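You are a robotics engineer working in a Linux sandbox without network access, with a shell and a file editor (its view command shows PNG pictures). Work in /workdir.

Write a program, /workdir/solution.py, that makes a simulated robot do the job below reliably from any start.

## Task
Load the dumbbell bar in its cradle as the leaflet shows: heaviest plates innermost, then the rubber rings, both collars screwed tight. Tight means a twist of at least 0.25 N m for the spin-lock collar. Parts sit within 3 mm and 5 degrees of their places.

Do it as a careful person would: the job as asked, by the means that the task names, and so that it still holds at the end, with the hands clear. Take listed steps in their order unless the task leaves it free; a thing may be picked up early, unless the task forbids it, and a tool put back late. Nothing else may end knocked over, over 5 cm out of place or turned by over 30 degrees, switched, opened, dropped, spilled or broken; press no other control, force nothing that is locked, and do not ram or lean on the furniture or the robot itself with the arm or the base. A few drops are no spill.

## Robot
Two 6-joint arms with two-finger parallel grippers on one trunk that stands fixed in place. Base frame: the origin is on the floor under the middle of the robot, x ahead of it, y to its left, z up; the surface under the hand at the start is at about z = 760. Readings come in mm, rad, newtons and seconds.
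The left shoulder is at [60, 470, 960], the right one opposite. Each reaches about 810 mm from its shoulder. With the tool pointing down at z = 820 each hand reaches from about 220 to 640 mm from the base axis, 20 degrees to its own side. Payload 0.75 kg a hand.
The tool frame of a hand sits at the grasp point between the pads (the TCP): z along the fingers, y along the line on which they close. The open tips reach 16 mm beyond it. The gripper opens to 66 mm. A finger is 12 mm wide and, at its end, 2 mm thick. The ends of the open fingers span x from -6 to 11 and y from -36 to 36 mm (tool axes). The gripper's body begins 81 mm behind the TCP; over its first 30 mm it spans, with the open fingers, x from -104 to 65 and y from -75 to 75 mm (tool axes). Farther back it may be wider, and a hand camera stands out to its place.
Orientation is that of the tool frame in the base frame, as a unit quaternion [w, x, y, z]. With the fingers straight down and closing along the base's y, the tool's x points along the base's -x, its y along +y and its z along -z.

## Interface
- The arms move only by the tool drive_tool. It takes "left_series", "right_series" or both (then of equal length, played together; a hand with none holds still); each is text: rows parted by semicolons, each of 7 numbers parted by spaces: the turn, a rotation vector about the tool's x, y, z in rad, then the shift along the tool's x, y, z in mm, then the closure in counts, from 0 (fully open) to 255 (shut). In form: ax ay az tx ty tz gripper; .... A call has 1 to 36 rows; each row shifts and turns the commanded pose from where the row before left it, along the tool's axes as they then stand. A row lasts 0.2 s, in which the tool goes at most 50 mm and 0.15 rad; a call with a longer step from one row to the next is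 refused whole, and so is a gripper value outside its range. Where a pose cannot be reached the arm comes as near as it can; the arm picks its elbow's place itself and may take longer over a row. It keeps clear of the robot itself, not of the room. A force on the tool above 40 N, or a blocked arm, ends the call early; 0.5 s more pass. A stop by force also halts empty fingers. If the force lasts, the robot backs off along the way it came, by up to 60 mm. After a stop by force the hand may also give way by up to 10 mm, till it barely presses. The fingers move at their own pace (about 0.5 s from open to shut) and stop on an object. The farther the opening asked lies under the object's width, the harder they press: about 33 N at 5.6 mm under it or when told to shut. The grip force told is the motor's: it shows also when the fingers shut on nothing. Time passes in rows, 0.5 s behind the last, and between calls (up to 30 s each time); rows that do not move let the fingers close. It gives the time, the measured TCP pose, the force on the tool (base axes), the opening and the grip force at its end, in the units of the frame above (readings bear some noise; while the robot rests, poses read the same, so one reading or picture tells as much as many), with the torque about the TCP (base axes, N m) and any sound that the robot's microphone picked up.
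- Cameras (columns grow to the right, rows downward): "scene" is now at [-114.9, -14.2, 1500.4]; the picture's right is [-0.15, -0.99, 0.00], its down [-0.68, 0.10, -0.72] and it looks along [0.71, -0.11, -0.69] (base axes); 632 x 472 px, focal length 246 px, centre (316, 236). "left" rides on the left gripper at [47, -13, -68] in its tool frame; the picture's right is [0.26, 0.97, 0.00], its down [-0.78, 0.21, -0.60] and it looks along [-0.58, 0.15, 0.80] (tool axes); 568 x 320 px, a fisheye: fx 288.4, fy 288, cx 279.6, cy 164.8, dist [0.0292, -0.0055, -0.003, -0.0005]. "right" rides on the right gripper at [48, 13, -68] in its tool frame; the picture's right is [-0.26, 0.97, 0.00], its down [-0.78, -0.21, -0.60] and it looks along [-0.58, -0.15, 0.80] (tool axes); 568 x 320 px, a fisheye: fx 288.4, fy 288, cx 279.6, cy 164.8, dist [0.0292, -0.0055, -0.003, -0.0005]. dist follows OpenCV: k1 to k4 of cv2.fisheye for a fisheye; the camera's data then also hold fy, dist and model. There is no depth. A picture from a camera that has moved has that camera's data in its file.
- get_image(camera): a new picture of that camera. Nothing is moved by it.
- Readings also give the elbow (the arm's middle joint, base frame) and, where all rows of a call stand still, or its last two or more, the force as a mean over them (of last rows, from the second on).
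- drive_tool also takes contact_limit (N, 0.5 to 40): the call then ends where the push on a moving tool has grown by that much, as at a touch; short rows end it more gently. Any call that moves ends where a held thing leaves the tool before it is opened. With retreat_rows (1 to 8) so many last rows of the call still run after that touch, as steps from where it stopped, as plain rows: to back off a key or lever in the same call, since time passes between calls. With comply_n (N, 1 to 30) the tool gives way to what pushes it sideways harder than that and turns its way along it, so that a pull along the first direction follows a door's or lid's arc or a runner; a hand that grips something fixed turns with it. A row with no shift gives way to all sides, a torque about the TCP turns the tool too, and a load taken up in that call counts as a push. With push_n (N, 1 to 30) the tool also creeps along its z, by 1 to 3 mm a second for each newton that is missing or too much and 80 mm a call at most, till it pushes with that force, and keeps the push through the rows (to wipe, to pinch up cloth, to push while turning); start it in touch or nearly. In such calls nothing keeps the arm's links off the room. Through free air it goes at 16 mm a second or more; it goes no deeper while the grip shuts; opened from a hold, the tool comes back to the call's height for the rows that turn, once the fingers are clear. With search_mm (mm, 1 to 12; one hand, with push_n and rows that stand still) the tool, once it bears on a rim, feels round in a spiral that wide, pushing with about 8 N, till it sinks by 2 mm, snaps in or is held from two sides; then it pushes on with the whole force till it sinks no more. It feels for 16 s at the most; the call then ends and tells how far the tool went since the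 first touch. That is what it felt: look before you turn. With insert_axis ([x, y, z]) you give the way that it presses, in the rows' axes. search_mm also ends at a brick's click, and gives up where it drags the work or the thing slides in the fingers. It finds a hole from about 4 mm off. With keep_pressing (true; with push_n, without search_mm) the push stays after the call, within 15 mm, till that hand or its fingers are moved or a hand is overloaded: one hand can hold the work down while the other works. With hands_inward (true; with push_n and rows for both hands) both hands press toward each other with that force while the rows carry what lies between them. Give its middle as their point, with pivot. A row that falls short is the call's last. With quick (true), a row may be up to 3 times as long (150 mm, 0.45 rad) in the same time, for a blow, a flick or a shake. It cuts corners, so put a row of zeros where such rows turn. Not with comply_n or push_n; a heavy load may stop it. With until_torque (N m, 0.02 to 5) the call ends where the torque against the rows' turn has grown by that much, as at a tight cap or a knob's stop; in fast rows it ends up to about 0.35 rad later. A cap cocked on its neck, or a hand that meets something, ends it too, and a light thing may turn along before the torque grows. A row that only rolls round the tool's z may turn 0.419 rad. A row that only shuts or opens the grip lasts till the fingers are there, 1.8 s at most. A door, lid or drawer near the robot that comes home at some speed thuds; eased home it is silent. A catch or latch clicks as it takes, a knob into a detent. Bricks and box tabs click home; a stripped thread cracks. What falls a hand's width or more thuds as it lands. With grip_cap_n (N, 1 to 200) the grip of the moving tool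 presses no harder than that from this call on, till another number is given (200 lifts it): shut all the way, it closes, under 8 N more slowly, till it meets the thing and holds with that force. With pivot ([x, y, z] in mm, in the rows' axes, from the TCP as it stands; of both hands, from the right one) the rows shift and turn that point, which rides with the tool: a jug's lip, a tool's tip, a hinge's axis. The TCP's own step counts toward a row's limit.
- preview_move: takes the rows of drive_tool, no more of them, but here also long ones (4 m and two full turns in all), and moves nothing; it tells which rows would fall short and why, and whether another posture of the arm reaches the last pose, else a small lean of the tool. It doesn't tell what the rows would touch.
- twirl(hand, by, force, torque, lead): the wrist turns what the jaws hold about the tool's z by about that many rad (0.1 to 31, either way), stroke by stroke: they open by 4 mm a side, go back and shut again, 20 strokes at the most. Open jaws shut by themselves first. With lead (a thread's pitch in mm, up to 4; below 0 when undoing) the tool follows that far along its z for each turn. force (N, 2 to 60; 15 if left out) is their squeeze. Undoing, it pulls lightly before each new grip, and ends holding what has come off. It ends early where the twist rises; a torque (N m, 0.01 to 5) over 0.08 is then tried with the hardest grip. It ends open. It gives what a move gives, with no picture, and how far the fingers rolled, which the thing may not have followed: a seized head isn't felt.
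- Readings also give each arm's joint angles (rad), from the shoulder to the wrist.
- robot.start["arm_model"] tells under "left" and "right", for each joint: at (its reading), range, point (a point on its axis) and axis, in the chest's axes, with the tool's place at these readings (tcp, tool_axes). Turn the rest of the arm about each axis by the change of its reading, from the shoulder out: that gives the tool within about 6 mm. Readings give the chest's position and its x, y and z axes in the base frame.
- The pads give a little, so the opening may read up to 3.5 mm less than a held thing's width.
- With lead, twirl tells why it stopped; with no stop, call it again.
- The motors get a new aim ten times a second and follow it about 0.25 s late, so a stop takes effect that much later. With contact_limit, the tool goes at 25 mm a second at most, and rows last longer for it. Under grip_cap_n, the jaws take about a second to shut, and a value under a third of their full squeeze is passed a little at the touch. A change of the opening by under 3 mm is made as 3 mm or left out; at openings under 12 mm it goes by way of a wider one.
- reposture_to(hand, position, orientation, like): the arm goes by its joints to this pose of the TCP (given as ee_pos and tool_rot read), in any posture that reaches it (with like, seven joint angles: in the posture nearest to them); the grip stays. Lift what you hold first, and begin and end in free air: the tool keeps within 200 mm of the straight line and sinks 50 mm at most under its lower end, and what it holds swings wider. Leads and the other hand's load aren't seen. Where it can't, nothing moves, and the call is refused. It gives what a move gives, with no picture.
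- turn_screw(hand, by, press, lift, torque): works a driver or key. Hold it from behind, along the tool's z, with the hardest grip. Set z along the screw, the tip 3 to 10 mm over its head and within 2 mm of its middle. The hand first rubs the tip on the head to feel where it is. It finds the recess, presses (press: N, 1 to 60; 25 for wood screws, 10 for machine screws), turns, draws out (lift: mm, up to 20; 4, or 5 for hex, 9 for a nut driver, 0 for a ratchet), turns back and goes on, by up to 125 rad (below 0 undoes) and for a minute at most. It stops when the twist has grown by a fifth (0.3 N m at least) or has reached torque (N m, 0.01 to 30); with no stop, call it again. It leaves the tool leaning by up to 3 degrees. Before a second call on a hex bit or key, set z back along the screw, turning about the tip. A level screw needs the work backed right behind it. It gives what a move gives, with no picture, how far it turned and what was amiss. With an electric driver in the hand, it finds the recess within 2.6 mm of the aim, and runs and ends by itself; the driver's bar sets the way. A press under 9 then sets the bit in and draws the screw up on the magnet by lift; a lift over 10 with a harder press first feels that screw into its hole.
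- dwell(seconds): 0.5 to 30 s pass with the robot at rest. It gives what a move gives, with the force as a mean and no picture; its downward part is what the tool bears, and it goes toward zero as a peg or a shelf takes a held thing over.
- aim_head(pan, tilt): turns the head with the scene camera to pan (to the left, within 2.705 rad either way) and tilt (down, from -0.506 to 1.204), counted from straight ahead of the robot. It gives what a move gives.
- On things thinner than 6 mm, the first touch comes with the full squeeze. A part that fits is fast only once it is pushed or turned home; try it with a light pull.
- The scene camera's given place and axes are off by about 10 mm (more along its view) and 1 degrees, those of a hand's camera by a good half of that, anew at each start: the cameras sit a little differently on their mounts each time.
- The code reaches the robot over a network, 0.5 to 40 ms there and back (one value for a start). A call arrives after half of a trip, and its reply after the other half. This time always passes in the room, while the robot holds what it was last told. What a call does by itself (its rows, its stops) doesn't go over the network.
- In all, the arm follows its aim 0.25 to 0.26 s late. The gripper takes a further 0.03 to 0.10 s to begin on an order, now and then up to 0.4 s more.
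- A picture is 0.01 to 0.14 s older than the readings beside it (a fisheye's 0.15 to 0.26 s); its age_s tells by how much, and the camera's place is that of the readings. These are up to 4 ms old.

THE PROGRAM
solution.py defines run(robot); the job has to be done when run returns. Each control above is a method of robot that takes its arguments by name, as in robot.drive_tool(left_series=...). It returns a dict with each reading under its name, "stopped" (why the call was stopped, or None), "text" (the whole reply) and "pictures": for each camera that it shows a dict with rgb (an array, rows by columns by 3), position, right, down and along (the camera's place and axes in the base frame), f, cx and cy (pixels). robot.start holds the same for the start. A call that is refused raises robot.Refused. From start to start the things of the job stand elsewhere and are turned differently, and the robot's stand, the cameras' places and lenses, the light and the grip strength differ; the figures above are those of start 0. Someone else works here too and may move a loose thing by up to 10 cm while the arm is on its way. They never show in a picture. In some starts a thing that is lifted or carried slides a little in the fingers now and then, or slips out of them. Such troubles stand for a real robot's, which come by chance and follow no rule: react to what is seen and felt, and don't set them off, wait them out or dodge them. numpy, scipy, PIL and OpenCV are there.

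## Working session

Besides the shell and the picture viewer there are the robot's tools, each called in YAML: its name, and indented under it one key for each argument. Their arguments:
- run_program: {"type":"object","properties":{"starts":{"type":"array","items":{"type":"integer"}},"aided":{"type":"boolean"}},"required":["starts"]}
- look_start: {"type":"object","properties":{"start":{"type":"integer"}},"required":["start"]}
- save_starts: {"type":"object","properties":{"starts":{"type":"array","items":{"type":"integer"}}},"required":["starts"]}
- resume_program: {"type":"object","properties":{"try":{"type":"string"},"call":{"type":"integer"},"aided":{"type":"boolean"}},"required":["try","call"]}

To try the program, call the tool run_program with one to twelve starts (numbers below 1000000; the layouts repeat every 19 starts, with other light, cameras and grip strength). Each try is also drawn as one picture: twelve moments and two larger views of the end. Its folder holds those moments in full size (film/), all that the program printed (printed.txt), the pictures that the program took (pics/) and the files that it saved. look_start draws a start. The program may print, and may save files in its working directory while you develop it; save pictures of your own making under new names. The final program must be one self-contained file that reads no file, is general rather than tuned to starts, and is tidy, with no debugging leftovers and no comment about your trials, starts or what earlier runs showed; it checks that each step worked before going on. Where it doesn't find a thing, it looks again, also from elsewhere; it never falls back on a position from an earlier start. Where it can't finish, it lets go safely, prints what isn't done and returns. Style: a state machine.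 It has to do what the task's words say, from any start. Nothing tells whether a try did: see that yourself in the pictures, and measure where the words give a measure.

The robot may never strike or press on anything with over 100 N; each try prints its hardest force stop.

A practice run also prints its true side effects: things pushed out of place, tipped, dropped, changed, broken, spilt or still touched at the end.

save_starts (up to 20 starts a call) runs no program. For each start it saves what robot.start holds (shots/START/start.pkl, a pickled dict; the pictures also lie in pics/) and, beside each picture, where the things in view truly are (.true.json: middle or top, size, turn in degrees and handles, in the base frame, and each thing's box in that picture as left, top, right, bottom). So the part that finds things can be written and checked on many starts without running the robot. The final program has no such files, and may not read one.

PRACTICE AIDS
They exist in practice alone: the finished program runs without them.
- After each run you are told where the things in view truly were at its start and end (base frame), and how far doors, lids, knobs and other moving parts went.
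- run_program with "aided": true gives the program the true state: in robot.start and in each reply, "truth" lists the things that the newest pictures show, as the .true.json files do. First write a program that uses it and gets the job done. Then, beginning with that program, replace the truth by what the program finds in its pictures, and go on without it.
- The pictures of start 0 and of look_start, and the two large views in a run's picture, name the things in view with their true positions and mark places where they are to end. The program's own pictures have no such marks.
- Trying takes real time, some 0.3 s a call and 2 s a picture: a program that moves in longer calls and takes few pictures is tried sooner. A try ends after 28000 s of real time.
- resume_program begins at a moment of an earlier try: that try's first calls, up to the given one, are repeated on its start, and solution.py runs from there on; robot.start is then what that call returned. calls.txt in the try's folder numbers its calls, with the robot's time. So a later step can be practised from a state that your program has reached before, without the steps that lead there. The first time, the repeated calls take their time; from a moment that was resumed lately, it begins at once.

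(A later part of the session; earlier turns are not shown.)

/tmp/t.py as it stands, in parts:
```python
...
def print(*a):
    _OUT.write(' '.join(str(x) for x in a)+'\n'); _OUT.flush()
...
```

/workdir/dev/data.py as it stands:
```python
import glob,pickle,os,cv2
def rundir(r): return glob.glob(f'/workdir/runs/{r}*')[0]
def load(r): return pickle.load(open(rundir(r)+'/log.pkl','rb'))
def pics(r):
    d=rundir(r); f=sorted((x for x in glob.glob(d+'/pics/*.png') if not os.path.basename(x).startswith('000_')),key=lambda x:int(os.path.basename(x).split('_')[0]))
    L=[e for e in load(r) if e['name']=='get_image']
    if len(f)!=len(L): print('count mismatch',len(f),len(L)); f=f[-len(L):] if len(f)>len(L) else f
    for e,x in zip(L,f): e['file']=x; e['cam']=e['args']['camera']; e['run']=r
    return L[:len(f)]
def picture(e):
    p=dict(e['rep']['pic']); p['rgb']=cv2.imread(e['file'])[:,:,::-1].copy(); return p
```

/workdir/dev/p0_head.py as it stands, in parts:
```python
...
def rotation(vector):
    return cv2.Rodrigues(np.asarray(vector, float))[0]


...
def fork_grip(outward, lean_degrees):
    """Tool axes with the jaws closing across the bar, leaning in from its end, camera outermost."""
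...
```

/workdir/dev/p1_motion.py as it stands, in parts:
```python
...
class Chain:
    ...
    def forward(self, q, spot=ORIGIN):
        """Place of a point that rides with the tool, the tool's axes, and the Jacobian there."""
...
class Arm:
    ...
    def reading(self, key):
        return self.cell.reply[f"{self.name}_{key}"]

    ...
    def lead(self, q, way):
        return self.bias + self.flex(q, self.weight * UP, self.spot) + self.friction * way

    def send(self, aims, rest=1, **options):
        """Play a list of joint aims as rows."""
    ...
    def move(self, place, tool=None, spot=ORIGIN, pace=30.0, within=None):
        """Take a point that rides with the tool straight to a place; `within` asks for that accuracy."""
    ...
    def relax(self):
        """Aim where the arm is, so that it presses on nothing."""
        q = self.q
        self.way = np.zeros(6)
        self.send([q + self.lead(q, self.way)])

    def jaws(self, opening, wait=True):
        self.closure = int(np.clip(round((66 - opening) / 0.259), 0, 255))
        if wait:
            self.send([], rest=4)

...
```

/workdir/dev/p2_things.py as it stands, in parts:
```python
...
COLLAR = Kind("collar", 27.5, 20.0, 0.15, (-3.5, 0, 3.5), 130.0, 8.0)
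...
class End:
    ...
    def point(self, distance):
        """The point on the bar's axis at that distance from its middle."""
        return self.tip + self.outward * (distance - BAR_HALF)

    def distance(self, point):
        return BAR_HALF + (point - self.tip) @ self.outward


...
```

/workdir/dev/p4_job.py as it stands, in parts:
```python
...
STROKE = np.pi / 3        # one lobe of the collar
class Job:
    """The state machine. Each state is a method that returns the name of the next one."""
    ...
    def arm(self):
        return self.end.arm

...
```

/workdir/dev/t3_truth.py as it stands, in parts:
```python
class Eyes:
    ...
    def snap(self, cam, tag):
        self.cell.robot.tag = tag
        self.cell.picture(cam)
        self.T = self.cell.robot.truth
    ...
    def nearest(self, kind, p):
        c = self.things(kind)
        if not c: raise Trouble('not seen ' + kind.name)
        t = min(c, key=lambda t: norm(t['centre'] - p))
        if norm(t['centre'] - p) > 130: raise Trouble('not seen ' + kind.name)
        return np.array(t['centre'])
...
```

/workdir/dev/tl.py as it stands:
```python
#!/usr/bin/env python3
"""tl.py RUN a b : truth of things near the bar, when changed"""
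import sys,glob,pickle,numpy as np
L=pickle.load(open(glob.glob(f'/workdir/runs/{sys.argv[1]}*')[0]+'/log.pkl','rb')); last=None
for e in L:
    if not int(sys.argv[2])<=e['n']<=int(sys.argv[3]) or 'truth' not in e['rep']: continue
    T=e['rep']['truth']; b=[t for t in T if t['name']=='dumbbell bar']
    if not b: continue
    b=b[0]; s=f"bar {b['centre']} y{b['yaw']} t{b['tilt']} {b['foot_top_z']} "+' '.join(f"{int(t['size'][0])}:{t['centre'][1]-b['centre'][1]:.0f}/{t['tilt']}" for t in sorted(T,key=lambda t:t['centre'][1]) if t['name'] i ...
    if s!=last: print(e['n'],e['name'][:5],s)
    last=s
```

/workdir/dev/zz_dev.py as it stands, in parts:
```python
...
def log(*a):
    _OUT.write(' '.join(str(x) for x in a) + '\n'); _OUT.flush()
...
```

```bash
cd /workdir/dev; python3 tl.py 014_start0 228 241; python3 - <<'E'
import sys; sys.path.insert(0,'/workdir/dev')
from data import *
for e in load('014_start0'):
    if 236<=e['n']<=240:
        r=e['rep']; print(e['n'],e['args'],r['right_ee_pos'],r['right_ft_force'],r['right_moment'],r['right_grip_width'],r['time_s']); 
print(r['text'])
for t in r['truth']: print(t)
for e in load('014_start13'):
    if 18<=e['n']<=23 and e['name']=='drive_tool':
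        r=e['rep']; print(e['n'],e['args'],r['left_ee_pos'],r['left_ft_force'],r['left_moment'],r['left_grip_width'],r['time_s']); 
print(r['text'])
for t in r['truth']: print(t['name'],t['centre'],t['size'],t['yaw'],t['tilt'])
E
cat ../runs/014_start13/printed.txt | head -30;  cat ../runs/014_start0/printed.txt | head
```

```text
228 drive bar [524.0, 20.0, 850.0] y-90.0 t0 [828.0, 871.0] 113:-117/90 128:-80/90 128:81/90 113:91/90
232 drive bar [524.0, 20.0, 850.0] y-90.0 t0 [828.0, 871.0] 113:-116/90 128:-80/90 128:81/90 113:91/90
233 drive bar [524.0, 20.0, 850.0] y-90.0 t0 [828.0, 871.0] 113:-115/90 128:-80/90 128:81/90 113:91/90
234 drive bar [524.0, 20.0, 850.0] y-90.0 t0 [828.0, 871.0] 113:-114/90 128:-80/90 128:81/90 113:91/90
235 drive bar [524.0, 20.0, 850.0] y-90.0 t0 [828.0, 871.0] 113:-109/90 128:-80/90 128:81/90 113:91/90
236 drive bar [524.0, 20.0, 850.0] y-90.0 t0 [828.0, 871.0] 113:-101/90 128:-80/90 128:81/90 113:91/90
237 drive bar [524.0, 20.0, 850.0] y-90.0 t0 [828.0, 871.0] 113:-93/90 128:-80/90 128:81/90 113:91/90
238 drive bar [524.0, 20.0, 850.0] y-90.0 t0 [828.0, 871.0] 113:-91/90 128:-80/90 128:81/90 113:91/90
240 drive bar [528.0, 16.0, 850.0] y-89.0 t3 [827.0, 873.0] 113:-100/90 128:-84/90 128:90/85 113:102/86
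236 {'right_series': '-0.003447 -0.000552 0.000098 -6.221037 0.840949 6.176910 62'} [523.3, -96.5, 865.0] [-9.0, -6.6, 1.2] [-0.02, -0.1, -0.11] 50.0 239.3
237 {'right_series': '-0.001631 -0.000348 0.000085 -5.366680 0.442201 5.360418 62'} [522.5, -88.3, 865.1] [-8.4, -6.1, 0.8] [0.06, 0.01, -0.05] 50.0 240.0
238 {'right_series': '-0.000023 -0.000094 0.000026 -1.646376 0.038211 1.648066 62'} [522.3, -86.5, 865.1] [-8.3, -7.9, 0.7] [0.03, 0.04, 0.0] 50.0 240.7
239 {'right_series': '-0.000018 -0.000073 0.000020 -1.285602 0.030033 1.287148 62'} [522.8, -86.5, 864.8] [-8.2, -8.1, 1.5] [0.1, 0.08, 0.08] 50.0 241.5
240 {'right_series': '-0.005059 -0.002431 -0.004436 -2.876121 2.876221 2.018911 62'} [528.5, -98.9, 859.1] [-2.6, -1.2, -0.4] [0.05, 0.0, -0.07] 50.0 242.6
time_s: 242.6
left_ee_pos: [297.2, 402.0, 1065.4]
left_tool_rot: [0.011, -0.003, 1.0, -0.001]
left_ft_force: [0.8, -0.5, 0.2]
left_moment: [0.06, 0.05, -0.02]
left_grip_width: 50.0
left_gripper_force: 0.0
left_joint angles: [0.283, -0.386, 0.0, 1.941, -0.003, 1.564, 0.288]
left_elbow: [5.0, 486.1, 1260.1]
right_ee_pos: [528.5, -98.9, 859.1]
right_tool_rot: [-0.265, 0.668, -0.648, -0.254]
right_ft_force: [-2.6, -1.2, -0.4]
right_moment: [0.05, 0.0, -0.07]
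right_grip_width: 50.0
right_gripper_force: 0.0
right_joint angles: [0.466, 0.773, 0.0, 1.239, 0.853, 0.935, -1.597]
right_elbow: [285.1, -357.0, 1133.0]
right joints allow a turn about the tool's z of: [4.538, -1.396]
chest position: [0.1, 0.1, 960.0]
chest axes: [[1.0, 0.0, 0.0], [0.0, 1.0, 0.0], [0.0, 0.0, 1.0]]
head pan, tilt: [0.002, 0.901]
stops so far: 1, the hardest at 40 N
stopped in row 1 (right hand): the force on the tool passed its limit at 40 N (the readings are from after the stop); the commanded pose is now the measured one
{'name': 'change plate', 'centre': [348.0, 327.0, 816.0], 'size': [93.0, 93.0, 10.0], 'yaw': 3.0, 'tilt': 90, 'foot_top_z': [770.0, 862.0]}
{'name': 'change plate', 'centre': [527.0, 106.0, 849.0], 'size': [128.0, 128.0, 10.0], 'yaw': -26.0, 'tilt': 85, 'foot_top_z': [774.0, 925.0]}
{'name': 'rubber ring', 'centre': [349.0, 189.0, 794.0], 'size': [49.0, 49.0, 5.0], 'yaw': -31.0, 'tilt': 90, 'foot_top_z': [769.0, 819.0]}
{'name': 'change plate', 'centre': [349.0, 143.0, 804.0], 'size': [68.0, 68.0, 10.0], 'yaw': 143.0, 'tilt': 90, 'foot_top_z': [769.0, 838.0]}
{'name': 'change plate', 'centre': [527.0, 118.0, 849.0], 'size': [113.0, 113.0, 10.0], 'yaw': -34.0, 'tilt': 86, 'foot_top_z': [787.0, 911.0]}
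{'name': 'change plate', 'centre': [529.0, -84.0, 849.0], 'size': [113.0, 113.0, 10.0], 'yaw': -1.0, 'tilt': 90, 'foot_top_z': [769.0, 929.0]}
{'name': 'rubber ring', 'centre': [355.0, -111.0, 794.0], 'size': [49.0, 49.0, 5.0], 'yaw': 61.0, 'tilt': 90, 'foot_top_z': [769.0, 819.0]}
{'name': 'change plate', 'centre': [355.0, -157.0, 804.0], 'size': [68.0, 68.0, 10.0], 'yaw': 144.0, 'tilt': 90, 'foot_top_z': [769.0, 838.0]}
{'name': 'change plate', 'centre': [529.0, -68.0, 849.0], 'size': [128.0, 128.0, 10.0], 'yaw': 1.0, 'tilt': 90, 'foot_top_z': [772.0, 926.0]}
{'name': 'change plate', 'centre': [355.0, -295.0, 816.0], 'size': [93.0, 93.0, 10.0], 'yaw': 175.0, 'tilt': 90, 'foot_top_z': [770.0, 862.0]}
{'name': 'spin-lock collar', 'centre': [348.0, 281.0, 796.0], 'size': [55.0, 51.0, 20.0], 'yaw': -90.0, 'tilt': 90, 'foot_top_z': [769.0, 824.0]}
{'name': 'spin-lock collar', 'centre': [355.0, -249.0, 796.0], 'size': [55.0, 51.0, 20.0], 'yaw': -91.0, 'tilt': 90, 'foot_top_z': [769.0, 824.0]}
{'name': 'dumbbell bar', 'centre': [528.0, 16.0, 850.0], 'size': [296.0, 43.0, 43.0], 'yaw': -89.0, 'tilt': 3, 'foot_top_z': [827.0, 873.0]}
{'name': 'loading cradle', 'centre': [527.0, 17.0, 812.0], 'size': [132.0, 160.0, 104.0], 'yaw': -90.0, 'tilt': 0, 'foot_top_z': [760.0, 864.0]}
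{'name': 'plate holder', 'centre': [358.0, -180.0, 797.0], 'size': [290.0, 141.0, 75.0], 'yaw': -90.0, 'tilt': 0, 'foot_top_z': [760.0, 835.0]}
{'name': 'dumbbell leaflet', 'centre': [788.0, -64.0, 893.0], 'size': [420.0, 193.0, 265.0], 'yaw': -89.0, 'tilt': 0, 'foot_top_z': [760.0, 1025.0]}
19 {'left_series': '-0.011737 0.008128 0.004411 6.619369 -33.655138 17.497400 0; -0.000382 -0.011926 0.000459 8.196017 -33.545372 10.425437 0; -0.000231 -0.011944 0.000468 8.322611 -33.517684 10.362632 0; 0.010684 -0.022501 0.000127 5.697913 -36.159110 5.793068 0; 0.001057 -0.010701 0.000421 8.863926 -33.716637 10.508921 0; 0.000926 -0.010685 0.000403 8.982294 -33.609169 10.481320 0; 0.000809 -0.010695 0.000382 9.085814 -33.500357 10.437117 0; 0.000709 -0.010720 0.000359 9.177945 -33.393904 10.377966 0; 0.000627 -0.010754 0.000333 9.262087 -33.291304 10.306369 0; 0.000000 0.000000 0.000000 0.000000 0.000000 0.000000 0'} [220.6, 102.0, 954.3] [-1.4, 4.7, -1.0] [0.11, 0.11, 0.01] 65.9 20.4
21 {'left_series': '0.006459 -0.107259 -0.001779 -10.257401 11.015797 -0.505058 108; 0.002434 -0.105687 -0.001269 -10.922391 6.624951 4.742938 108; 0.002435 -0.105728 -0.001282 -10.160848 6.615161 6.316803 108; 0.002470 -0.105832 -0.001280 -9.237564 6.610640 7.789965 108; 0.002511 -0.105940 -0.001276 -8.161845 6.607547 9.157790 108; 0.000000 0.000000 0.000000 0.000000 0.000000 0.000000 108'} [280.5, 133.4, 939.7] [2.2, -6.9, -1.2] [0.1, 0.06, 0.13] 38.1 22.1
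23 {'left_series': '-0.020121 0.007426 0.009723 9.771034 2.004407 17.818799 108; 0.001329 0.000198 0.000256 5.600253 0.323465 9.655260 108; 0.001323 0.000210 0.000249 5.599531 0.334610 9.654743 108; 0.001317 0.000222 0.000242 5.598657 0.345824 9.654395 108; 0.001310 0.000234 0.000235 5.597616 0.357118 9.654226 108; 0.000000 0.000000 0.000000 0.000000 0.000000 0.000000 108'} [288.4, 126.6, 910.9] [-0.8, -0.3, 0.0] [-0.02, 0.03, -0.05] 38.1 24.1
time_s: 24.1
left_ee_pos: [288.4, 126.6, 910.9]
left_tool_rot: [0.324, 0.02, 0.946, -0.02]
left_ft_force: [-0.8, -0.3, 0.0]
left_moment: [-0.02, 0.03, -0.05]
left_grip_width: 38.1
left_gripper_force: 0.1
left_joint angles: [1.262, 0.164, 0.0, 2.039, -0.846, 0.855, 1.766]
left_elbow: [93.1, 367.0, 1246.1]
right_ee_pos: [299.7, -398.4, 1056.9]
right_tool_rot: [-0.006, -0.002, 1.0, -0.002]
right_ft_force: [1.2, 0.2, 0.3]
right_moment: [-0.07, 0.06, -0.02]
right_grip_width: 65.9
right_gripper_force: 0.2
right_joint angles: [0.29, -0.351, 0.0, 1.941, 0.0, 1.566, 0.286]
right_elbow: [15.1, -484.0, 1262.2]
left joints allow a turn about the tool's z of: [4.712, -1.222]
chest position: [0.1, -0.0, 959.9]
chest axes: [[1.0, 0.0, 0.0], [0.0, 1.0, 0.0], [0.0, 0.0, 1.0]]
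head pan, tilt: [0.0, 0.901]
stops so far: 1, the hardest at 44 N
stopped in row 6 (left hand): the force on the tool passed its limit at 44 N (the readings are from after the stop); the commanded pose is now the measured one
change plate [295.0, 227.0, 816.0] [93.0, 93.0, 10.0] 71.0 90
change plate [294.0, 132.0, 833.0] [128.0, 128.0, 10.0] -98.0 86
rubber ring [294.0, 89.0, 794.0] [49.0, 49.0, 5.0] 115.0 90
change plate [293.0, 43.0, 804.0] [68.0, 68.0, 10.0] 138.0 90
change plate [293.0, -3.0, 826.0] [113.0, 113.0, 10.0] 28.0 90
change plate [305.0, -165.0, 825.0] [113.0, 113.0, 10.0] 172.0 90
rubber ring [305.0, -211.0, 794.0] [49.0, 49.0, 5.0] 172.0 90
change plate [305.0, -257.0, 803.0] [68.0, 68.0, 10.0] 172.0 90
change plate [305.0, -303.0, 833.0] [128.0, 128.0, 10.0] 170.0 90
change plate [305.0, -395.0, 815.0] [93.0, 93.0, 10.0] 172.0 90
spin-lock collar [295.0, 181.0, 796.0] [55.0, 51.0, 20.0] -94.0 90
spin-lock collar [305.0, -349.0, 796.0] [55.0, 51.0, 20.0] -91.0 90
plate holder [297.0, 112.0, 797.0] [290.0, 141.0, 75.0] -91.0 0
dumbbell bar [475.0, -80.0, 850.0] [296.0, 43.0, 43.0] -90.0 0
loading cradle [475.0, -80.0, 812.0] [132.0, 160.0, 104.0] -90.0 0
plate holder [308.0, -280.0, 797.0] [290.0, 141.0, 75.0] -90.0 0
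EXC <run_path>.Trouble: the left arm was stopped: stopped in row 6 (left hand): the force on the tool passed its limit at 44 N (the readings are from after the stop); the commanded pose is now the measured one
EXC <run_path>.Trouble: the right arm was stopped: stopped in row 1 (right hand): the force on the tool passed its limit at 40 N (the readings are from after the stop); the commanded pose is now the measured one
```

View /workdir/runs/014_start13/film.png

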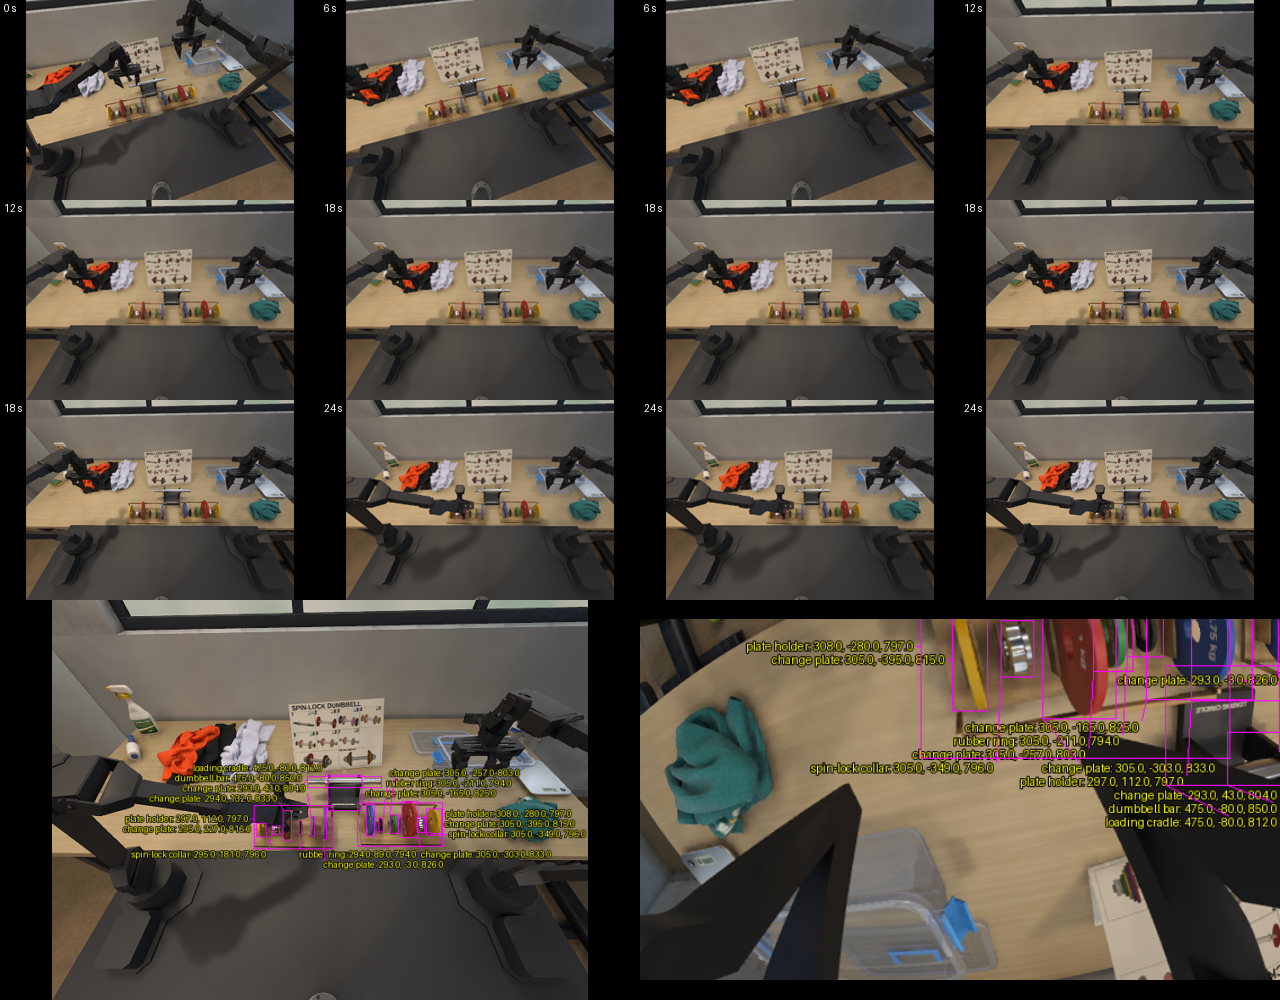

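```bash
cd /workdir
cat > solution.py <<'E'
import numpy as np
def show(r,tag):
    T=r['truth']; b=[t for t in T if t['name']=='dumbbell bar'][0]; c=[t for t in T if t['name']=='loading cradle'][0]
    s=f"{tag} t={r['time_s']} ee={r['right_ee_pos']} F={r['right_ft_force']} bar {b['centre']} y{b['yaw']} t{b['tilt']} {b['foot_top_z']} cr {c['centre']} y{c['yaw']} "+' '.join(f"{int(t['size'][0])}:{t['centre'][1]-b['centre'][1]:.0f}/{t['tilt']}/{t['yaw']:.0f}" for t in sorted(T,key=lambda t:t['centre'][1]) if t['name'] in('change plate',) and abs(t['centre'][0]-b['centre'][0])<40)
    print(s, r['stopped'] or '')
def run(robot):
    show(robot.start,'start')
    for i in range(3): show(robot.dwell(seconds=1.0),'dwell')
    row=np.array([-0.005059,-0.002431,-0.004436,-2.876121,2.876221,2.018911])/4
    for i in range(8):
        r=robot.drive_tool(right_series=' '.join(f'{v:.6f}' for v in row)+' 62'); show(r,f'q{i}')
        if r['stopped']: break
    robot.get_image(camera='right'); robot.get_image(camera='scene')
    for i in range(2): show(robot.dwell(seconds=1.0),'dwell')
E
```

```text
(no output)
```

resume_program:
  try: "014_start0"
  call: 239
  aided: true

```text
start 0: the program ran to its end; ended at 255 s after 15 calls; force stops 0; side effects: db blue right is still touched; picture: runs/015_start0/film.png
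truly, at the start (base frame, mm): change plate middle [348.0, 327.0, 815.0], turned 88.0 degrees; change plate middle [348.0, 235.0, 833.0], turned 87.0 degrees; rubber ring middle [349.0, 189.0, 794.0], turned 88.0 degrees; change plate middle [349.0, 143.0, 803.0], turned 88.0 degrees; change plate middle [349.0, 97.0, 825.0], turned 87.0 degrees; change plate middle [355.0, -65.0, 825.0], turned 172.0 degrees; rubber ring middle [355.0, -111.0, 794.0], turned 172.0 degrees; change plate middle [355.0, -157.0, 803.0], turned 172.0 degrees; change plate middle [355.0, -203.0, 833.0], turned 170.0 degrees; change plate middle [355.0, -295.0, 815.0], turned 172.0 degrees; spin-lock collar middle [348.0, 281.0, 796.0], turned -89.0 degrees; spin-lock collar middle [355.0, -249.0, 796.0], turned -91.0 degrees; plate holder middle [358.0, -180.0, 797.0], turned -90.0 degrees; dumbbell bar middle [525.0, 20.0, 850.0], turned -90.0 degrees; plate holder middle [352.0, 212.0, 797.0], turned -90.0 degrees; loading cradle middle [525.0, 20.0, 812.0], turned -90.0 degrees
truly, at the end (base frame, mm): change plate middle [348.0, 327.0, 816.0], turned 3.0 degrees; change plate middle [524.0, 101.0, 849.0], turned -1.0 degrees; rubber ring middle [349.0, 189.0, 794.0], turned -31.0 degrees; change plate middle [349.0, 143.0, 804.0], turned 143.0 degrees; change plate middle [524.0, 111.0, 849.0], turned 177.0 degrees; change plate middle [525.0, -72.0, 849.0], turned 162.0 degrees; rubber ring middle [355.0, -111.0, 794.0], turned 61.0 degrees; change plate middle [355.0, -157.0, 804.0], turned 144.0 degrees; change plate middle [525.0, -62.0, 849.0], turned 1.0 degrees; change plate middle [355.0, -295.0, 816.0], turned 175.0 degrees; spin-lock collar middle [348.0, 281.0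, 796.0], turned -90.0 degrees; spin-lock collar middle [355.0, -249.0, 796.0], turned -91.0 degrees; dumbbell bar middle [525.0, 19.0, 850.0], turned -90.0 degrees; loading cradle middle [525.0, 20.0, 812.0], turned -90.0 degrees; plate holder middle [358.0, -180.0, 797.0], turned -90.0 degrees; dumbbell leaflet middle [788.0, -64.0, 893.0], turned -89.0 degrees
truly, parts that move: table box left latch turns from 0 (shut) to 150 (open) degrees: 148 at the start, 148 to 148 on the way, 148 at the end
3, 864.7] F=[-7.6, -7.9, 1.1] bar [524.0, 20.0, 850.0] y-90.0 t0 [828.0, 871.0] cr [525.0, 20.0, 812.0] y-90.0 113:-91/90/171 128:-80/90/-2 128:81/90/6 113:91/90/179 
dwell t=244.5 ee=[523.5, -86.2, 864.8] F=[-7.7, -8.0, 1.2] bar [524.0, 20.0, 850.0] y-90.0 t0 [828.0, 871.0] cr [525.0, 20.0, 812.0] y-90.0 113:-91/90/174 128:-80/90/-4 128:81/90/7 113:91/90/179 
dwell t=246.0 ee=[523.7, -86.0, 864.9] F=[-7.5, -7.8, 2.7] bar [524.0, 20.0, 850.0] y-90.0 t0 [828.0, 871.0] cr [525.0, 20.0, 812.0] y-90.0 113:-91/90/178 128:-80/90/-6 128:81/90/7 113:91/90/179 
q0 t=246.7 ee=[527.1, -95.7, 860.4] F=[-6.3, -16.1, -1.3] bar [524.0, 20.0, 850.0] y-90.0 t0 [828.0, 872.0] cr [524.0, 20.0, 812.0] y-90.0 113:-99/82/-101 128:-81/89/-25 128:81/90/3 113:91/90/-180 
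q1 t=247.4 ee=[523.5, -87.7, 861.2] F=[-3.1, -7.3, 1.3] bar [525.0, 19.0, 850.0] y-90.0 t0 [828.0, 871.0] cr [525.0, 20.0, 812.0] y-90.0 113:-92/90/146 128:-82/90/0 128:82/90/-2 113:92/90/177 
q2 t=248.2 ee=[524.0, -87.6, 861.2] F=[-2.9, -6.9, 1.6] bar [525.0, 19.0, 850.0] y-90.0 t0 [828.0, 871.0] cr [525.0, 20.0, 812.0] y-90.0 113:-92/90/152 128:-82/90/0 128:82/90/-2 113:92/90/176 
q3 t=248.9 ee=[524.1, -87.2, 862.7] F=[-9.9, -9.8, 0.8] bar [525.0, 19.0, 850.0] y-90.0 t0 [828.0, 871.0] cr [525.0, 20.0, 812.0] y-90.0 113:-91/90/161 128:-81/90/1 128:82/90/-2 113:92/90/176 
q4 t=249.6 ee=[524.2, -87.2, 862.8] F=[-7.7, -8.6, 1.1] bar [525.0, 19.0, 850.0] y-90.0 t0 [828.0, 871.0] cr [525.0, 20.0, 812.0] y-90.0 113:-91/90/162 128:-81/90/1 128:82/90/-2 113:92/90/176 
q5 t=250.3 ee=[524.3, -87.2, 862.9] F=[-6.8, -8.4, 1.1] bar [525.0, 19.0, 850.0] y-90.0 t0 [828.0, 871.0] cr [525.0, 20.0, 812.0] y-90.0 113:-91/90/163 128:-81/90/1 128:82/90/-2 113:92/90/176 
q6 t=251.1 ee=[524.4, -87.1, 862.9] F=[-5.4, -8.4, 1.5] bar [525.0, 19.0, 850.0] y-90.0 t0 [828.0, 871.0] cr [525.0, 20.0, 812.0] y-90.0 113:-91/90/164 128:-81/90/0 128:82/90/-2 113:92/90/176 
q7 t=251.8 ee=[524.5, -87.1, 863.0] F=[-1.6, -7.9, 0.7] bar [525.0, 19.0, 850.0] y-90.0 t0 [828.0, 871.0] cr [525.0, 20.0, 812.0] y-90.0 113:-91/90/164 128:-81/90/1 128:82/90/-2 113:92/90/176 
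dwell t=253.3 ee=[524.6, -87.1, 862.9] F=[-2.2, -7.6, 0.9] bar [525.0, 19.0, 850.0] y-90.0 t0 [828.0, 871.0] cr [525.0, 20.0, 812.0] y-90.0 113:-91/90/163 128:-81/90/1 128:82/90/-1 113:92/90/177 
dwell t=254.9 ee=[524.6, -87.0, 862.9] F=[-2.1, -8.0, 0.4] bar [525.0, 19.0, 850.0] y-90.0 t0 [828.0, 871.0] cr [525.0, 20.0, 812.0] y-90.0 113:-91/90/162 128:-81/90/1 128:82/90/-1 113:92/90/177
```

```bash
cd /workdir/dev
cat > ex1.py <<'E'

def stk(job):
    T = job.cell.robot.truth; b = [t for t in T if t['name'] == 'dumbbell bar'][0]; c = [t for t in T if t['name'] == 'loading cradle']
    return f"bar {b['centre']} y{b['yaw']} t{b['tilt']} cr {c and c[0]['yaw']} " + ' '.join(f"{int(t['size'][0])}:{t['centre'][1]-b['centre'][1]:.0f}/{t['yaw']:.0f}" for t in sorted(T, key=lambda t: t['centre'][1]) if t['name'] in ('change plate', 'rubber ring', 'spin-lock collar'))
def tighten(self):
    for end in self.ends:
        self.end = end; arm = end.arm; done = 0
        first = 0.0 if end.side < 0 else -2 * STROKE
        for stroke in range(12):
            self.eyes.T = self.cell.robot.truth
            place = end.point(end.loaded[COLLAR] + 11)
            end.loaded[COLLAR] = d = end.distance(self.eyes.nearest(COLLAR, place))
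            level = fork_grip(end.axis, 90)
            arm.move(place, level @ rotation([0, 0, first]), within=1.0)
            if stroke == 0: self.eyes.snap(arm.name, 'first')
            arm.jaws(0)
            q = arm.q
            sense = np.sign(arm.chain.forward(q)[2][3:, 5] @ -end.axis)
            way = np.zeros(6); way[5] = sense
            n = 1 if d > 132.5 else 8
            stop = False
            for i in range(1, n + 1):
                try: arm.send([q + arm.lead(q, way) + way * 2 * STROKE * i / n], until_torque=0.5)
                except Trouble as t: log('   ', t); stop = True
                now = arm.q; e6 = (arm.aim - now)[5] * 1000 * sense
                log(f'   s{stroke}.{i} w={arm.width} turned={np.degrees(now[5] - q[5]):.1f} e6={e6:.1f} M={arm.reading("moment")[1]} F={arm.reading("ft_force")}', stk(self), [l for l in self.cell.reply['text'].split('\n') if 'sound' in l or 'heard' in l])
                if stop or e6 > 45: stop = True; break
            arm.relax()
            arm.jaws(66)
            self.eyes.snap(arm.name, f'stroke {stroke}')
            b = [t for t in self.cell.robot.truth if t['name'] == 'dumbbell bar'][0]
            if stop or abs(b['tilt'] - getattr(self, 'tilt0', 0)) > 40: self.tilt0 = b['tilt']; break
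        self.state = 'x'
    return None
Job.tighten = tighten
E
cat p0_head.py p1_motion.py p2_things.py t3_truth.py p4_job.py ex1.py zz_dev.py > ../solution.py; echo "RESUME=('014_start2',920,'tighten')" >> ../solution.py; python3 -m py_compile ../solution.py
```

```text
(no output)
```

resume_program:
  try: "014_start2"
  call: 920
  aided: true

```text
start 2: the program ran to its end; ended at 1432 s after 230 calls; force stops 0; side effects: none; picture: runs/016_start2/film.png
truly, at the start (base frame, mm): change plate middle [340.0, 330.0, 815.0], turned 89.0 degrees; change plate middle [346.0, 238.0, 833.0], turned 89.0 degrees; rubber ring middle [348.0, 192.0, 794.0], turned 89.0 degrees; change plate middle [351.0, 146.0, 803.0], turned 89.0 degrees; change plate middle [354.0, 101.0, 825.0], turned 89.0 degrees; change plate middle [355.0, -65.0, 825.0], turned 172.0 degrees; rubber ring middle [355.0, -111.0, 794.0], turned 172.0 degrees; change plate middle [355.0, -157.0, 803.0], turned 172.0 degrees; change plate middle [355.0, -203.0, 833.0], turned 170.0 degrees; change plate middle [355.0, -295.0, 815.0], turned 172.0 degrees; spin-lock collar middle [343.0, 284.0, 796.0], turned -85.0 degrees; spin-lock collar middle [355.0, -249.0, 796.0], turned -91.0 degrees; plate holder middle [358.0, -180.0, 797.0], turned -90.0 degrees; plate holder middle [350.0, 215.0, 797.0], turned -87.0 degrees; dumbbell bar middle [525.0, 20.0, 850.0], turned -90.0 degrees; loading cradle middle [525.0, 20.0, 812.0], turned -90.0 degrees
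truly, at the end (base frame, mm): change plate middle [525.0, 121.0, 849.0], turned -180.0 degrees; change plate middle [525.0, 101.0, 849.0], turned 0.0 degrees; rubber ring middle [525.0, 139.0, 849.0], turned -180.0 degrees; change plate middle [525.0, 131.0, 849.0], turned 0.0 degrees; change plate middle [525.0, 111.0, 849.0], turned 0.0 degrees; change plate middle [526.0, -69.0, 849.0], turned 0.0 degrees; rubber ring middle [526.0, -97.0, 849.0], turned -180.0 degrees; change plate middle [526.0, -89.0, 849.0], turned -180.0 degrees; change plate middle [526.0, -59.0, 849.0], turned -180.0 degrees; change plate middle [526.0, -79.0, 849.0], turned 0.0 degrees; spin-lock collar middle [525.0, 151.0, 850.0], turned 0.0 degrees; spin-lock collar middle [526.0, -109.0, 850.0], turned -180.0 degrees; dumbbell bar middle [526.0, 21.0, 850.0], turned -90.0 degrees; loading cradle middle [525.0, 20.0, 812.0], turned -90.0 degrees; plate holder middle [360.0, -180.0, 797.0], turned -90.0 degrees; plate holder middle [350.0, 218.0, 797.0], turned -86.0 degrees
truly, parts that move: table box left latch turns from 0 (shut) to 150 (open) degrees: 148 at the start, 148 to 148 on the way, 148 at the end
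```

```bash
cd /workdir; cut -c1-215 runs/016_start2/out.txt | sed 's/ \[\]$//; s/bar \[\(...\).0, /[\1 /; s/, 850.0\]/]/' | awk '{print}' | cut -c1-200 | awk 'NR<=60 || NR%1==0' | cut -d' ' -f4-8,12-40 | head -120
```

```text
t=1055 real=0 tighten right collar
s0.1 w=46.6 turned=-119.3 e6=14.7 M=0.08 [525 20.0] y-89.0 t0 cr -90.0 55:-136/1 49:-118/-179 68:-110/0 93:-100/1 113:-90/1 128:-80/-177 128:80/-179 113:90/-179 93:100/-179 68:110
s1.1 w=54.2 turned=-119.7 e6=11.0 M=0.11 [526 20.0] y-90.0 t0 cr -90.0 55:-136/0 49:-118/180 68:-110/2 93:-100/0 113:-90/0 128:-80/4 128:80/-180 113:90/-180 93:100/180 68:110/-1
s2.1 w=54.2 turned=-119.0 e6=11.5 M=0.06 [526 20.0] y-90.0 t0 cr -90.0 55:-136/0 49:-118/-180 68:-110/2 93:-100/0 113:-90/0 128:-80/9 128:80/-179 113:90/-180 93:100/-180 68:110/
s3.1 w=54.2 turned=-119.1 e6=12.0 M=0.11 [526 20.0] y-90.0 t0 cr -90.0 55:-136/0 49:-118/-178 68:-111/-165 93:-101/0 113:-91/-9 128:-81/-12 128:80/-179 113:90/-179 93:100/-180 6
s4.1 w=54.2 turned=-119.6 e6=5.6 M=0.08 [526 20.0] y-90.0 t0 cr -90.0 55:-136/0 49:-118/-179 68:-111/180 93:-101/0 113:-91/1 128:-80/2 128:80/-3 113:90/-179 93:100/-180 68:110/-
s5.1 w=49.0 turned=-120.1 e6=0.3 M=0.07 [526 20.0] y-90.0 t0 cr -90.0 55:-136/0 49:-118/-180 68:-111/180 93:-101/0 113:-91/0 128:-80/1 128:80/-1 113:90/-178 93:100/180 68:110/-1
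s6.1 w=49.9 turned=-119.6 e6=3.5 M=0.09 [526 20.0] y-90.0 t0 cr -90.0 55:-136/0 49:-118/-180 68:-111/180 93:-101/0 113:-90/0 128:-80/1 128:80/-1 113:90/-177 93:100/180 68:110/-
s7.1 w=49.1 turned=-119.7 e6=10.1 M=0.1 [526 20.0] y-90.0 t0 cr -90.0 55:-136/0 49:-118/-180 68:-110/179 93:-100/0 113:-90/1 128:-80/2 128:80/-3 113:90/-177 93:100/-180 68:110/-
s8.1 w=52.8 turned=-119.6 e6=5.8 M=0.08 [526 20.0] y-90.0 t0 cr -90.0 55:-136/0 49:-118/-180 68:-110/-180 93:-100/0 113:-90/0 128:-80/-179 128:80/0 113:90/1 93:100/-180 68:110/17
s9.1 w=49.1 turned=-119.3 e6=11.1 M=0.08 [526 20.0] y-90.0 t0 cr -90.0 55:-136/0 49:-118/180 68:-110/179 93:-100/0 113:-90/1 128:-80/5 128:80/-1 113:90/-2 93:100/180 68:110/0 49:
s10.1 w=49.1 turned=-119.5 e6=5.7 M=0.08 [526 20.0] y-90.0 t0 cr -90.0 55:-136/0 49:-118/180 68:-110/179 93:-100/0 113:-90/1 128:-80/10 128:80/-1 113:90/-1 93:100/180 68:110/0 4
s11.1 w=49.2 turned=-14.4 e6=6.9 M=0.09 [526 20.0] y-90.0 t0 cr -90.0 55:-136/0 49:-118/180 68:-110/180 93:-100/0 113:-90/0 128:-80/179 128:80/0 113:90/0 93:100/180 68:110/0 49:
s11.2 w=49.2 turned=-29.5 e6=5.7 M=0.07 [526 20.0] y-90.0 t0 cr -90.0 55:-136/0 49:-118/180 68:-110/180 93:-100/0 113:-90/0 128:-80/178 128:80/0 113:90/-1 93:100/180 68:110/0 49:
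s11.3 w=49.2 turned=-44.6 e6=3.5 M=0.1 [526 20.0] y-90.0 t0 cr -90.0 55:-136/0 49:-118/180 68:-110/180 93:-100/0 113:-90/0 128:-80/177 128:80/0 113:90/-1 93:100/180 68:110/0 49:1
s11.4 w=49.2 turned=-59.3 e6=9.3 M=0.05 [526 20.0] y-90.0 t0 cr -90.0 55:-136/0 49:-118/180 68:-110/180 93:-100/0 113:-90/0 128:-80/177 128:80/0 113:90/-1 93:100/180 68:110/0 49
s11.5 w=49.1 turned=-74.7 e6=2.1 M=0.05 [526 20.0] y-90.0 t0 cr -90.0 55:-136/0 49:-118/180 68:-110/179 93:-100/0 113:-90/0 128:-80/170 128:80/-1 113:90/-1 93:100/180 68:110/0 4
s11.6 w=49.1 turned=-89.5 e6=5.9 M=0.03 [526 20.0] y-90.0 t0 cr -90.0 55:-136/0 49:-118/180 68:-110/179 93:-100/0 113:-90/1 128:-80/6 128:80/-1 113:90/-1 93:100/180 68:110/0 49:1
s11.7 w=49.1 turned=-104.7 e6=1.7 M=0.12 [526 20.0] y-90.0 t0 cr -90.0 55:-136/0 49:-118/180 68:-110/179 93:-100/0 113:-90/1 128:-80/3 128:80/-1 113:90/-2 93:100/180 68:110/0 49:
s11.8 w=49.1 turned=-119.6 e6=3.5 M=0.05 [526 20.0] y-90.0 t0 cr -90.0 55:-136/0 49:-118/180 68:-110/179 93:-100/0 113:-90/1 128:-80/3 128:80/-1 113:90/-2 93:100/180 68:110/0 49
s0.1 w=49.2 turned=119.2 e6=16.4 M=-0.09 [526 20.0] y-90.0 t0 cr -90.0 55:-135/0 49:-118/-180 68:-110/180 93:-100/0 113:-90/1 128:-80/179 128:80/0 113:90/0 93:100/-180 68:110/0 
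s1.1 w=49.0 turned=119.8 e6=5.8 M=-0.07 [526 20.0] y-90.0 t0 cr -90.0 55:-135/-180 49:-118/-180 68:-110/180 93:-100/0 113:-90/0 128:-80/180 128:80/0 113:90/0 93:100/-180 68:110/
s2.1 w=49.0 turned=119.5 e6=12.1 M=-0.06 [526 20.0] y-90.0 t0 cr -90.0 55:-134/0 49:-118/-180 68:-110/180 93:-100/0 113:-90/0 128:-80/180 128:80/0 113:90/0 93:100/-180 68:110/0 
s3.1 w=49.0 turned=119.7 e6=1.1 M=-0.04 [526 20.0] y-90.0 t0 cr -90.0 55:-133/0 49:-118/-180 68:-110/180 93:-100/0 113:-90/0 128:-80/180 128:80/0 113:90/0 93:100/-180 68:110/0 4
s4.1 w=49.2 turned=119.7 e6=10.5 M=-0.09 [526 20.0] y-90.0 t0 cr -90.0 55:-133/-180 49:-118/-180 68:-110/-180 93:-100/0 113:-90/0 128:-80/180 128:80/0 113:90/0 93:100/-180 68:11
s5.1 w=49.0 turned=120.1 e6=11.2 M=-0.06 [526 20.0] y-90.0 t0 cr -90.0 55:-132/0 49:-118/-180 68:-110/-180 93:-100/0 113:-90/0 128:-80/180 128:80/0 113:90/0 93:100/-180 68:110/0
s6.1 w=49.1 turned=14.6 e6=18.0 M=-0.06 [526 20.0] y-90.0 t0 cr -90.0 55:-132/0 49:-118/-180 68:-110/-180 93:-100/0 113:-90/0 128:-80/180 128:80/0 113:90/0 93:100/-180 68:110/0 
s6.2 w=49.1 turned=29.9 e6=12.8 M=-0.07 [526 20.0] y-90.0 t0 cr -90.0 55:-132/0 49:-118/-180 68:-110/-180 93:-100/0 113:-90/0 128:-80/-180 128:80/0 113:90/0 93:100/-180 68:110/
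s6.3 w=49.1 turned=45.0 e6=10.6 M=-0.05 [526 20.0] y-90.0 t0 cr -90.0 55:-132/0 49:-118/-180 68:-110/-180 93:-100/0 113:-90/0 128:-80/-180 128:80/0 113:90/0 93:100/-180 68:110/
s6.4 w=49.1 turned=60.1 e6=9.4 M=-0.11 [526 20.0] y-90.0 t0 cr -90.0 55:-132/0 49:-118/-180 68:-110/-180 93:-100/0 113:-90/0 128:-80/-180 128:80/0 113:90/0 93:100/-180 68:110/0
s6.5 w=49.1 turned=75.2 e6=7.2 M=-0.05 [526 20.0] y-90.0 t0 cr -90.0 55:-132/0 49:-118/-180 68:-110/-180 93:-100/0 113:-90/0 128:-80/180 128:80/0 113:90/0 93:100/-180 68:110/0 
s6.6 w=49.1 turned=90.0 e6=11.0 M=-0.09 [526 20.0] y-90.0 t0 cr -90.0 55:-132/0 49:-118/-180 68:-110/-180 93:-100/0 113:-90/0 128:-80/180 128:80/0 113:90/0 93:100/-180 68:110/0 
s6.7 w=49.0 turned=105.0 e6=10.8 M=-0.06 [526 20.0] y-90.0 t0 cr -90.0 55:-131/0 49:-118/-180 68:-110/-180 93:-100/0 113:-90/0 128:-80/180 128:80/0 113:90/0 93:100/-180 68:110/0
s6.8 w=49.0 turned=120.4 e6=3.6 M=-0.08 [526 20.0] y-90.0 t0 cr -90.0 55:-131/0 49:-118/-180 68:-110/-180 93:-100/0 113:-90/0 128:-80/180 128:80/0 113:90/0 93:100/-180 68:110/0
s7.1 w=49.8 turned=15.2 e6=5.6 M=-0.04 [526 20.0] y-90.0 t0 cr -90.0 55:-131/-180 49:-118/-180 68:-110/-180 93:-100/0 113:-90/0 128:-80/-180 128:80/0 113:90/0 93:100/-180 68:110
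s7.2 w=49.8 turned=30.0 e6=8.4 M=-0.05 [526 20.0] y-90.0 t0 cr -90.0 55:-131/-180 49:-118/-180 68:-110/-180 93:-100/0 113:-90/0 128:-80/-180 128:80/0 113:90/0 93:100/-180 68:110
s7.3 w=49.8 turned=45.2 e6=5.2 M=-0.05 [526 20.0] y-90.0 t0 cr -90.0 55:-131/-180 49:-118/-180 68:-110/-180 93:-100/0 113:-90/0 128:-80/-180 128:80/0 113:90/0 93:100/-180 68:110
s7.4 w=49.8 turned=60.2 e6=5.0 M=-0.08 [526 20.0] y-90.0 t0 cr -90.0 55:-131/-180 49:-118/-180 68:-110/-180 93:-100/0 113:-90/0 128:-80/-180 128:80/0 113:90/0 93:100/-180 68:110
s7.5 w=49.7 turned=74.9 e6=10.8 M=-0.11 [526 20.0] y-90.0 t0 cr -90.0 55:-131/-180 49:-117/-180 68:-110/-180 93:-100/0 113:-90/0 128:-80/180 128:80/0 113:90/0 93:100/-180 68:110
s7.6 w=49.7 turned=90.3 e6=3.6 M=-0.07 [526 20.0] y-90.0 t0 cr -90.0 55:-131/-180 49:-117/-180 68:-110/-180 93:-100/0 113:-90/1 128:-80/180 128:80/0 113:90/0 93:100/-180 68:110
s7.7 w=49.7 turned=105.0 e6=8.4 M=-0.07 [526 20.0] y-90.0 t0 cr -90.0 55:-131/-180 49:-117/-180 68:-110/-180 93:-100/0 113:-90/1 128:-80/180 128:80/0 113:90/0 93:100/-180 68:11
s7.8 w=49.6 turned=120.4 e6=1.2 M=-0.05 [526 20.0] y-90.0 t0 cr -90.0 55:-131/-180 49:-117/-180 68:-110/-180 93:-100/0 113:-90/1 128:-80/180 128:80/0 113:90/0 93:100/-180 68:110
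s8.1 w=49.1 turned=14.6 e6=11.7 M=-0.05 [526 20.0] y-90.0 t0 cr -90.0 55:-131/-180 49:-117/-180 68:-110/-180 93:-100/0 113:-90/0 128:-80/-180 128:80/0 113:90/0 93:100/-180 68:111
s8.2 w=49.1 turned=30.0 e6=4.5 M=-0.05 [526 20.0] y-90.0 t0 cr -90.0 55:-131/-180 49:-117/-180 68:-110/-180 93:-100/0 113:-90/0 128:-80/-180 128:80/0 113:90/0 93:100/-180 68:111
s8.3 w=49.1 turned=44.5 e6=13.3 M=-0.08 [526 20.0] y-90.0 t0 cr -90.0 55:-130/-180 49:-117/-180 68:-110/-180 93:-100/0 113:-90/1 128:-80/-180 128:80/0 113:90/0 93:100/-180 68:111
s8.4 w=49.0 turned=59.4 e6=15.1 M=-0.1 [526 20.0] y-90.0 t0 cr -90.0 55:-130/-180 49:-117/-180 68:-110/-180 93:-100/0 113:-90/1 128:-80/180 128:80/0 113:90/0 93:100/-180 68:111/0 
s8.5 w=49.0 turned=74.8 e6=7.9 M=-0.08 [526 20.0] y-90.0 t0 cr -90.0 55:-130/0 49:-117/-180 68:-110/-180 93:-100/0 113:-90/1 128:-80/180 128:80/0 113:91/0 93:101/-180 68:111/0 
s8.6 w=49.0 turned=90.0 e6=4.7 M=0.0 [526 20.0] y-90.0 t0 cr -90.0 55:-130/0 49:-117/-180 68:-110/-180 93:-100/0 113:-90/1 128:-80/-180 128:81/0 113:91/0 93:101/-180 68:111/0 49
s8.7 w=49.0 turned=104.9 e6=6.5 M=-0.01 [526 20.0] y-90.0 t0 cr -90.0 55:-130/0 49:-117/-180 68:-110/-180 93:-100/0 113:-90/1 128:-80/-180 128:81/0 113:91/0 93:101/-180 68:111/0
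s8.8 w=49.0 turned=120.2 e6=1.3 M=-0.07 [526 21.0] y-90.0 t0 cr -90.0 55:-131/0 49:-118/-180 68:-111/-180 93:-101/0 113:-91/1 128:-81/-180 128:80/0 113:90/0 93:100/-180 68:110/
s9.1 w=49.1 turned=15.1 e6=-1.2 M=-0.06 [526 21.0] y-90.0 t0 cr -90.0 55:-131/0 49:-118/-180 68:-111/-180 93:-101/0 113:-91/0 128:-81/-180 128:80/0 113:90/0 93:100/-180 68:110/0
s9.2 w=49.1 turned=29.5 e6=10.6 M=-0.09 [526 21.0] y-90.0 t0 cr -90.0 55:-131/0 49:-118/-180 68:-111/-180 93:-101/0 113:-91/0 128:-81/-180 128:80/0 113:90/0 93:100/-180 68:110/0
s9.3 w=49.1 turned=44.3 e6=12.4 M=-0.1 [526 21.0] y-90.0 t0 cr -90.0 55:-131/0 49:-118/-180 68:-111/-180 93:-101/0 113:-91/0 128:-81/-180 128:80/0 113:90/0 93:100/-180 68:110/0 4
s9.4 w=49.1 turned=59.3 e6=13.2 M=-0.08 [526 21.0] y-90.0 t0 cr -90.0 55:-131/0 49:-118/-180 68:-111/180 93:-101/0 113:-91/2 128:-81/179 128:80/0 113:90/0 93:100/-180 68:110/0 4
s9.5 w=49.1 turned=74.2 e6=15.0 M=-0.05 [526 21.0] y-90.0 t0 cr -90.0 55:-131/0 49:-118/-179 68:-111/-180 93:-101/0 113:-91/1 128:-81/-180 128:80/0 113:90/0 93:100/-180 68:110/0
s9.6 w=49.1 turned=89.5 e6=9.8 M=-0.06 [526 21.0] y-90.0 t0 cr -90.0 55:-131/0 49:-118/-180 68:-111/-180 93:-101/0 113:-90/0 128:-80/-180 128:80/0 113:90/0 93:100/-180 68:110/0 
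s9.7 w=49.1 turned=104.6 e6=7.6 M=-0.05 [526 21.0] y-90.0 t0 cr -90.0 55:-131/0 49:-118/-180 68:-111/-180 93:-100/0 113:-90/0 128:-80/-180 128:80/0 113:90/0 93:100/-180 68:110/0
s9.8 w=49.1 turned=119.6 e6=7.4 M=-0.08 [526 21.0] y-90.0 t0 cr -90.0 55:-130/0 49:-118/-180 68:-110/-180 93:-100/0 113:-90/7 128:-80/178 128:80/0 113:90/0 93:100/-180 68:110/0 
s10.1 w=49.4 turned=13.5 e6=23.9 M=-0.23 [526 21.0] y-90.0 t0 cr -90.0 55:-130/-180 49:-118/-180 68:-110/-180 93:-100/0 113:-90/-178 128:-80/-180 128:80/0 113:90/0 93:100/-180 68
s10.2 w=49.4 turned=25.8 e6=70.7 M=-0.63 [526 21.0] y-90.0 t1 cr -90.0 55:-130/-180 49:-118/-180 68:-110/-180 93:-100/0 113:-90/-180 128:-80/-180 128:80/0 113:90/0 93:100/-180 6
1150 real=549
```

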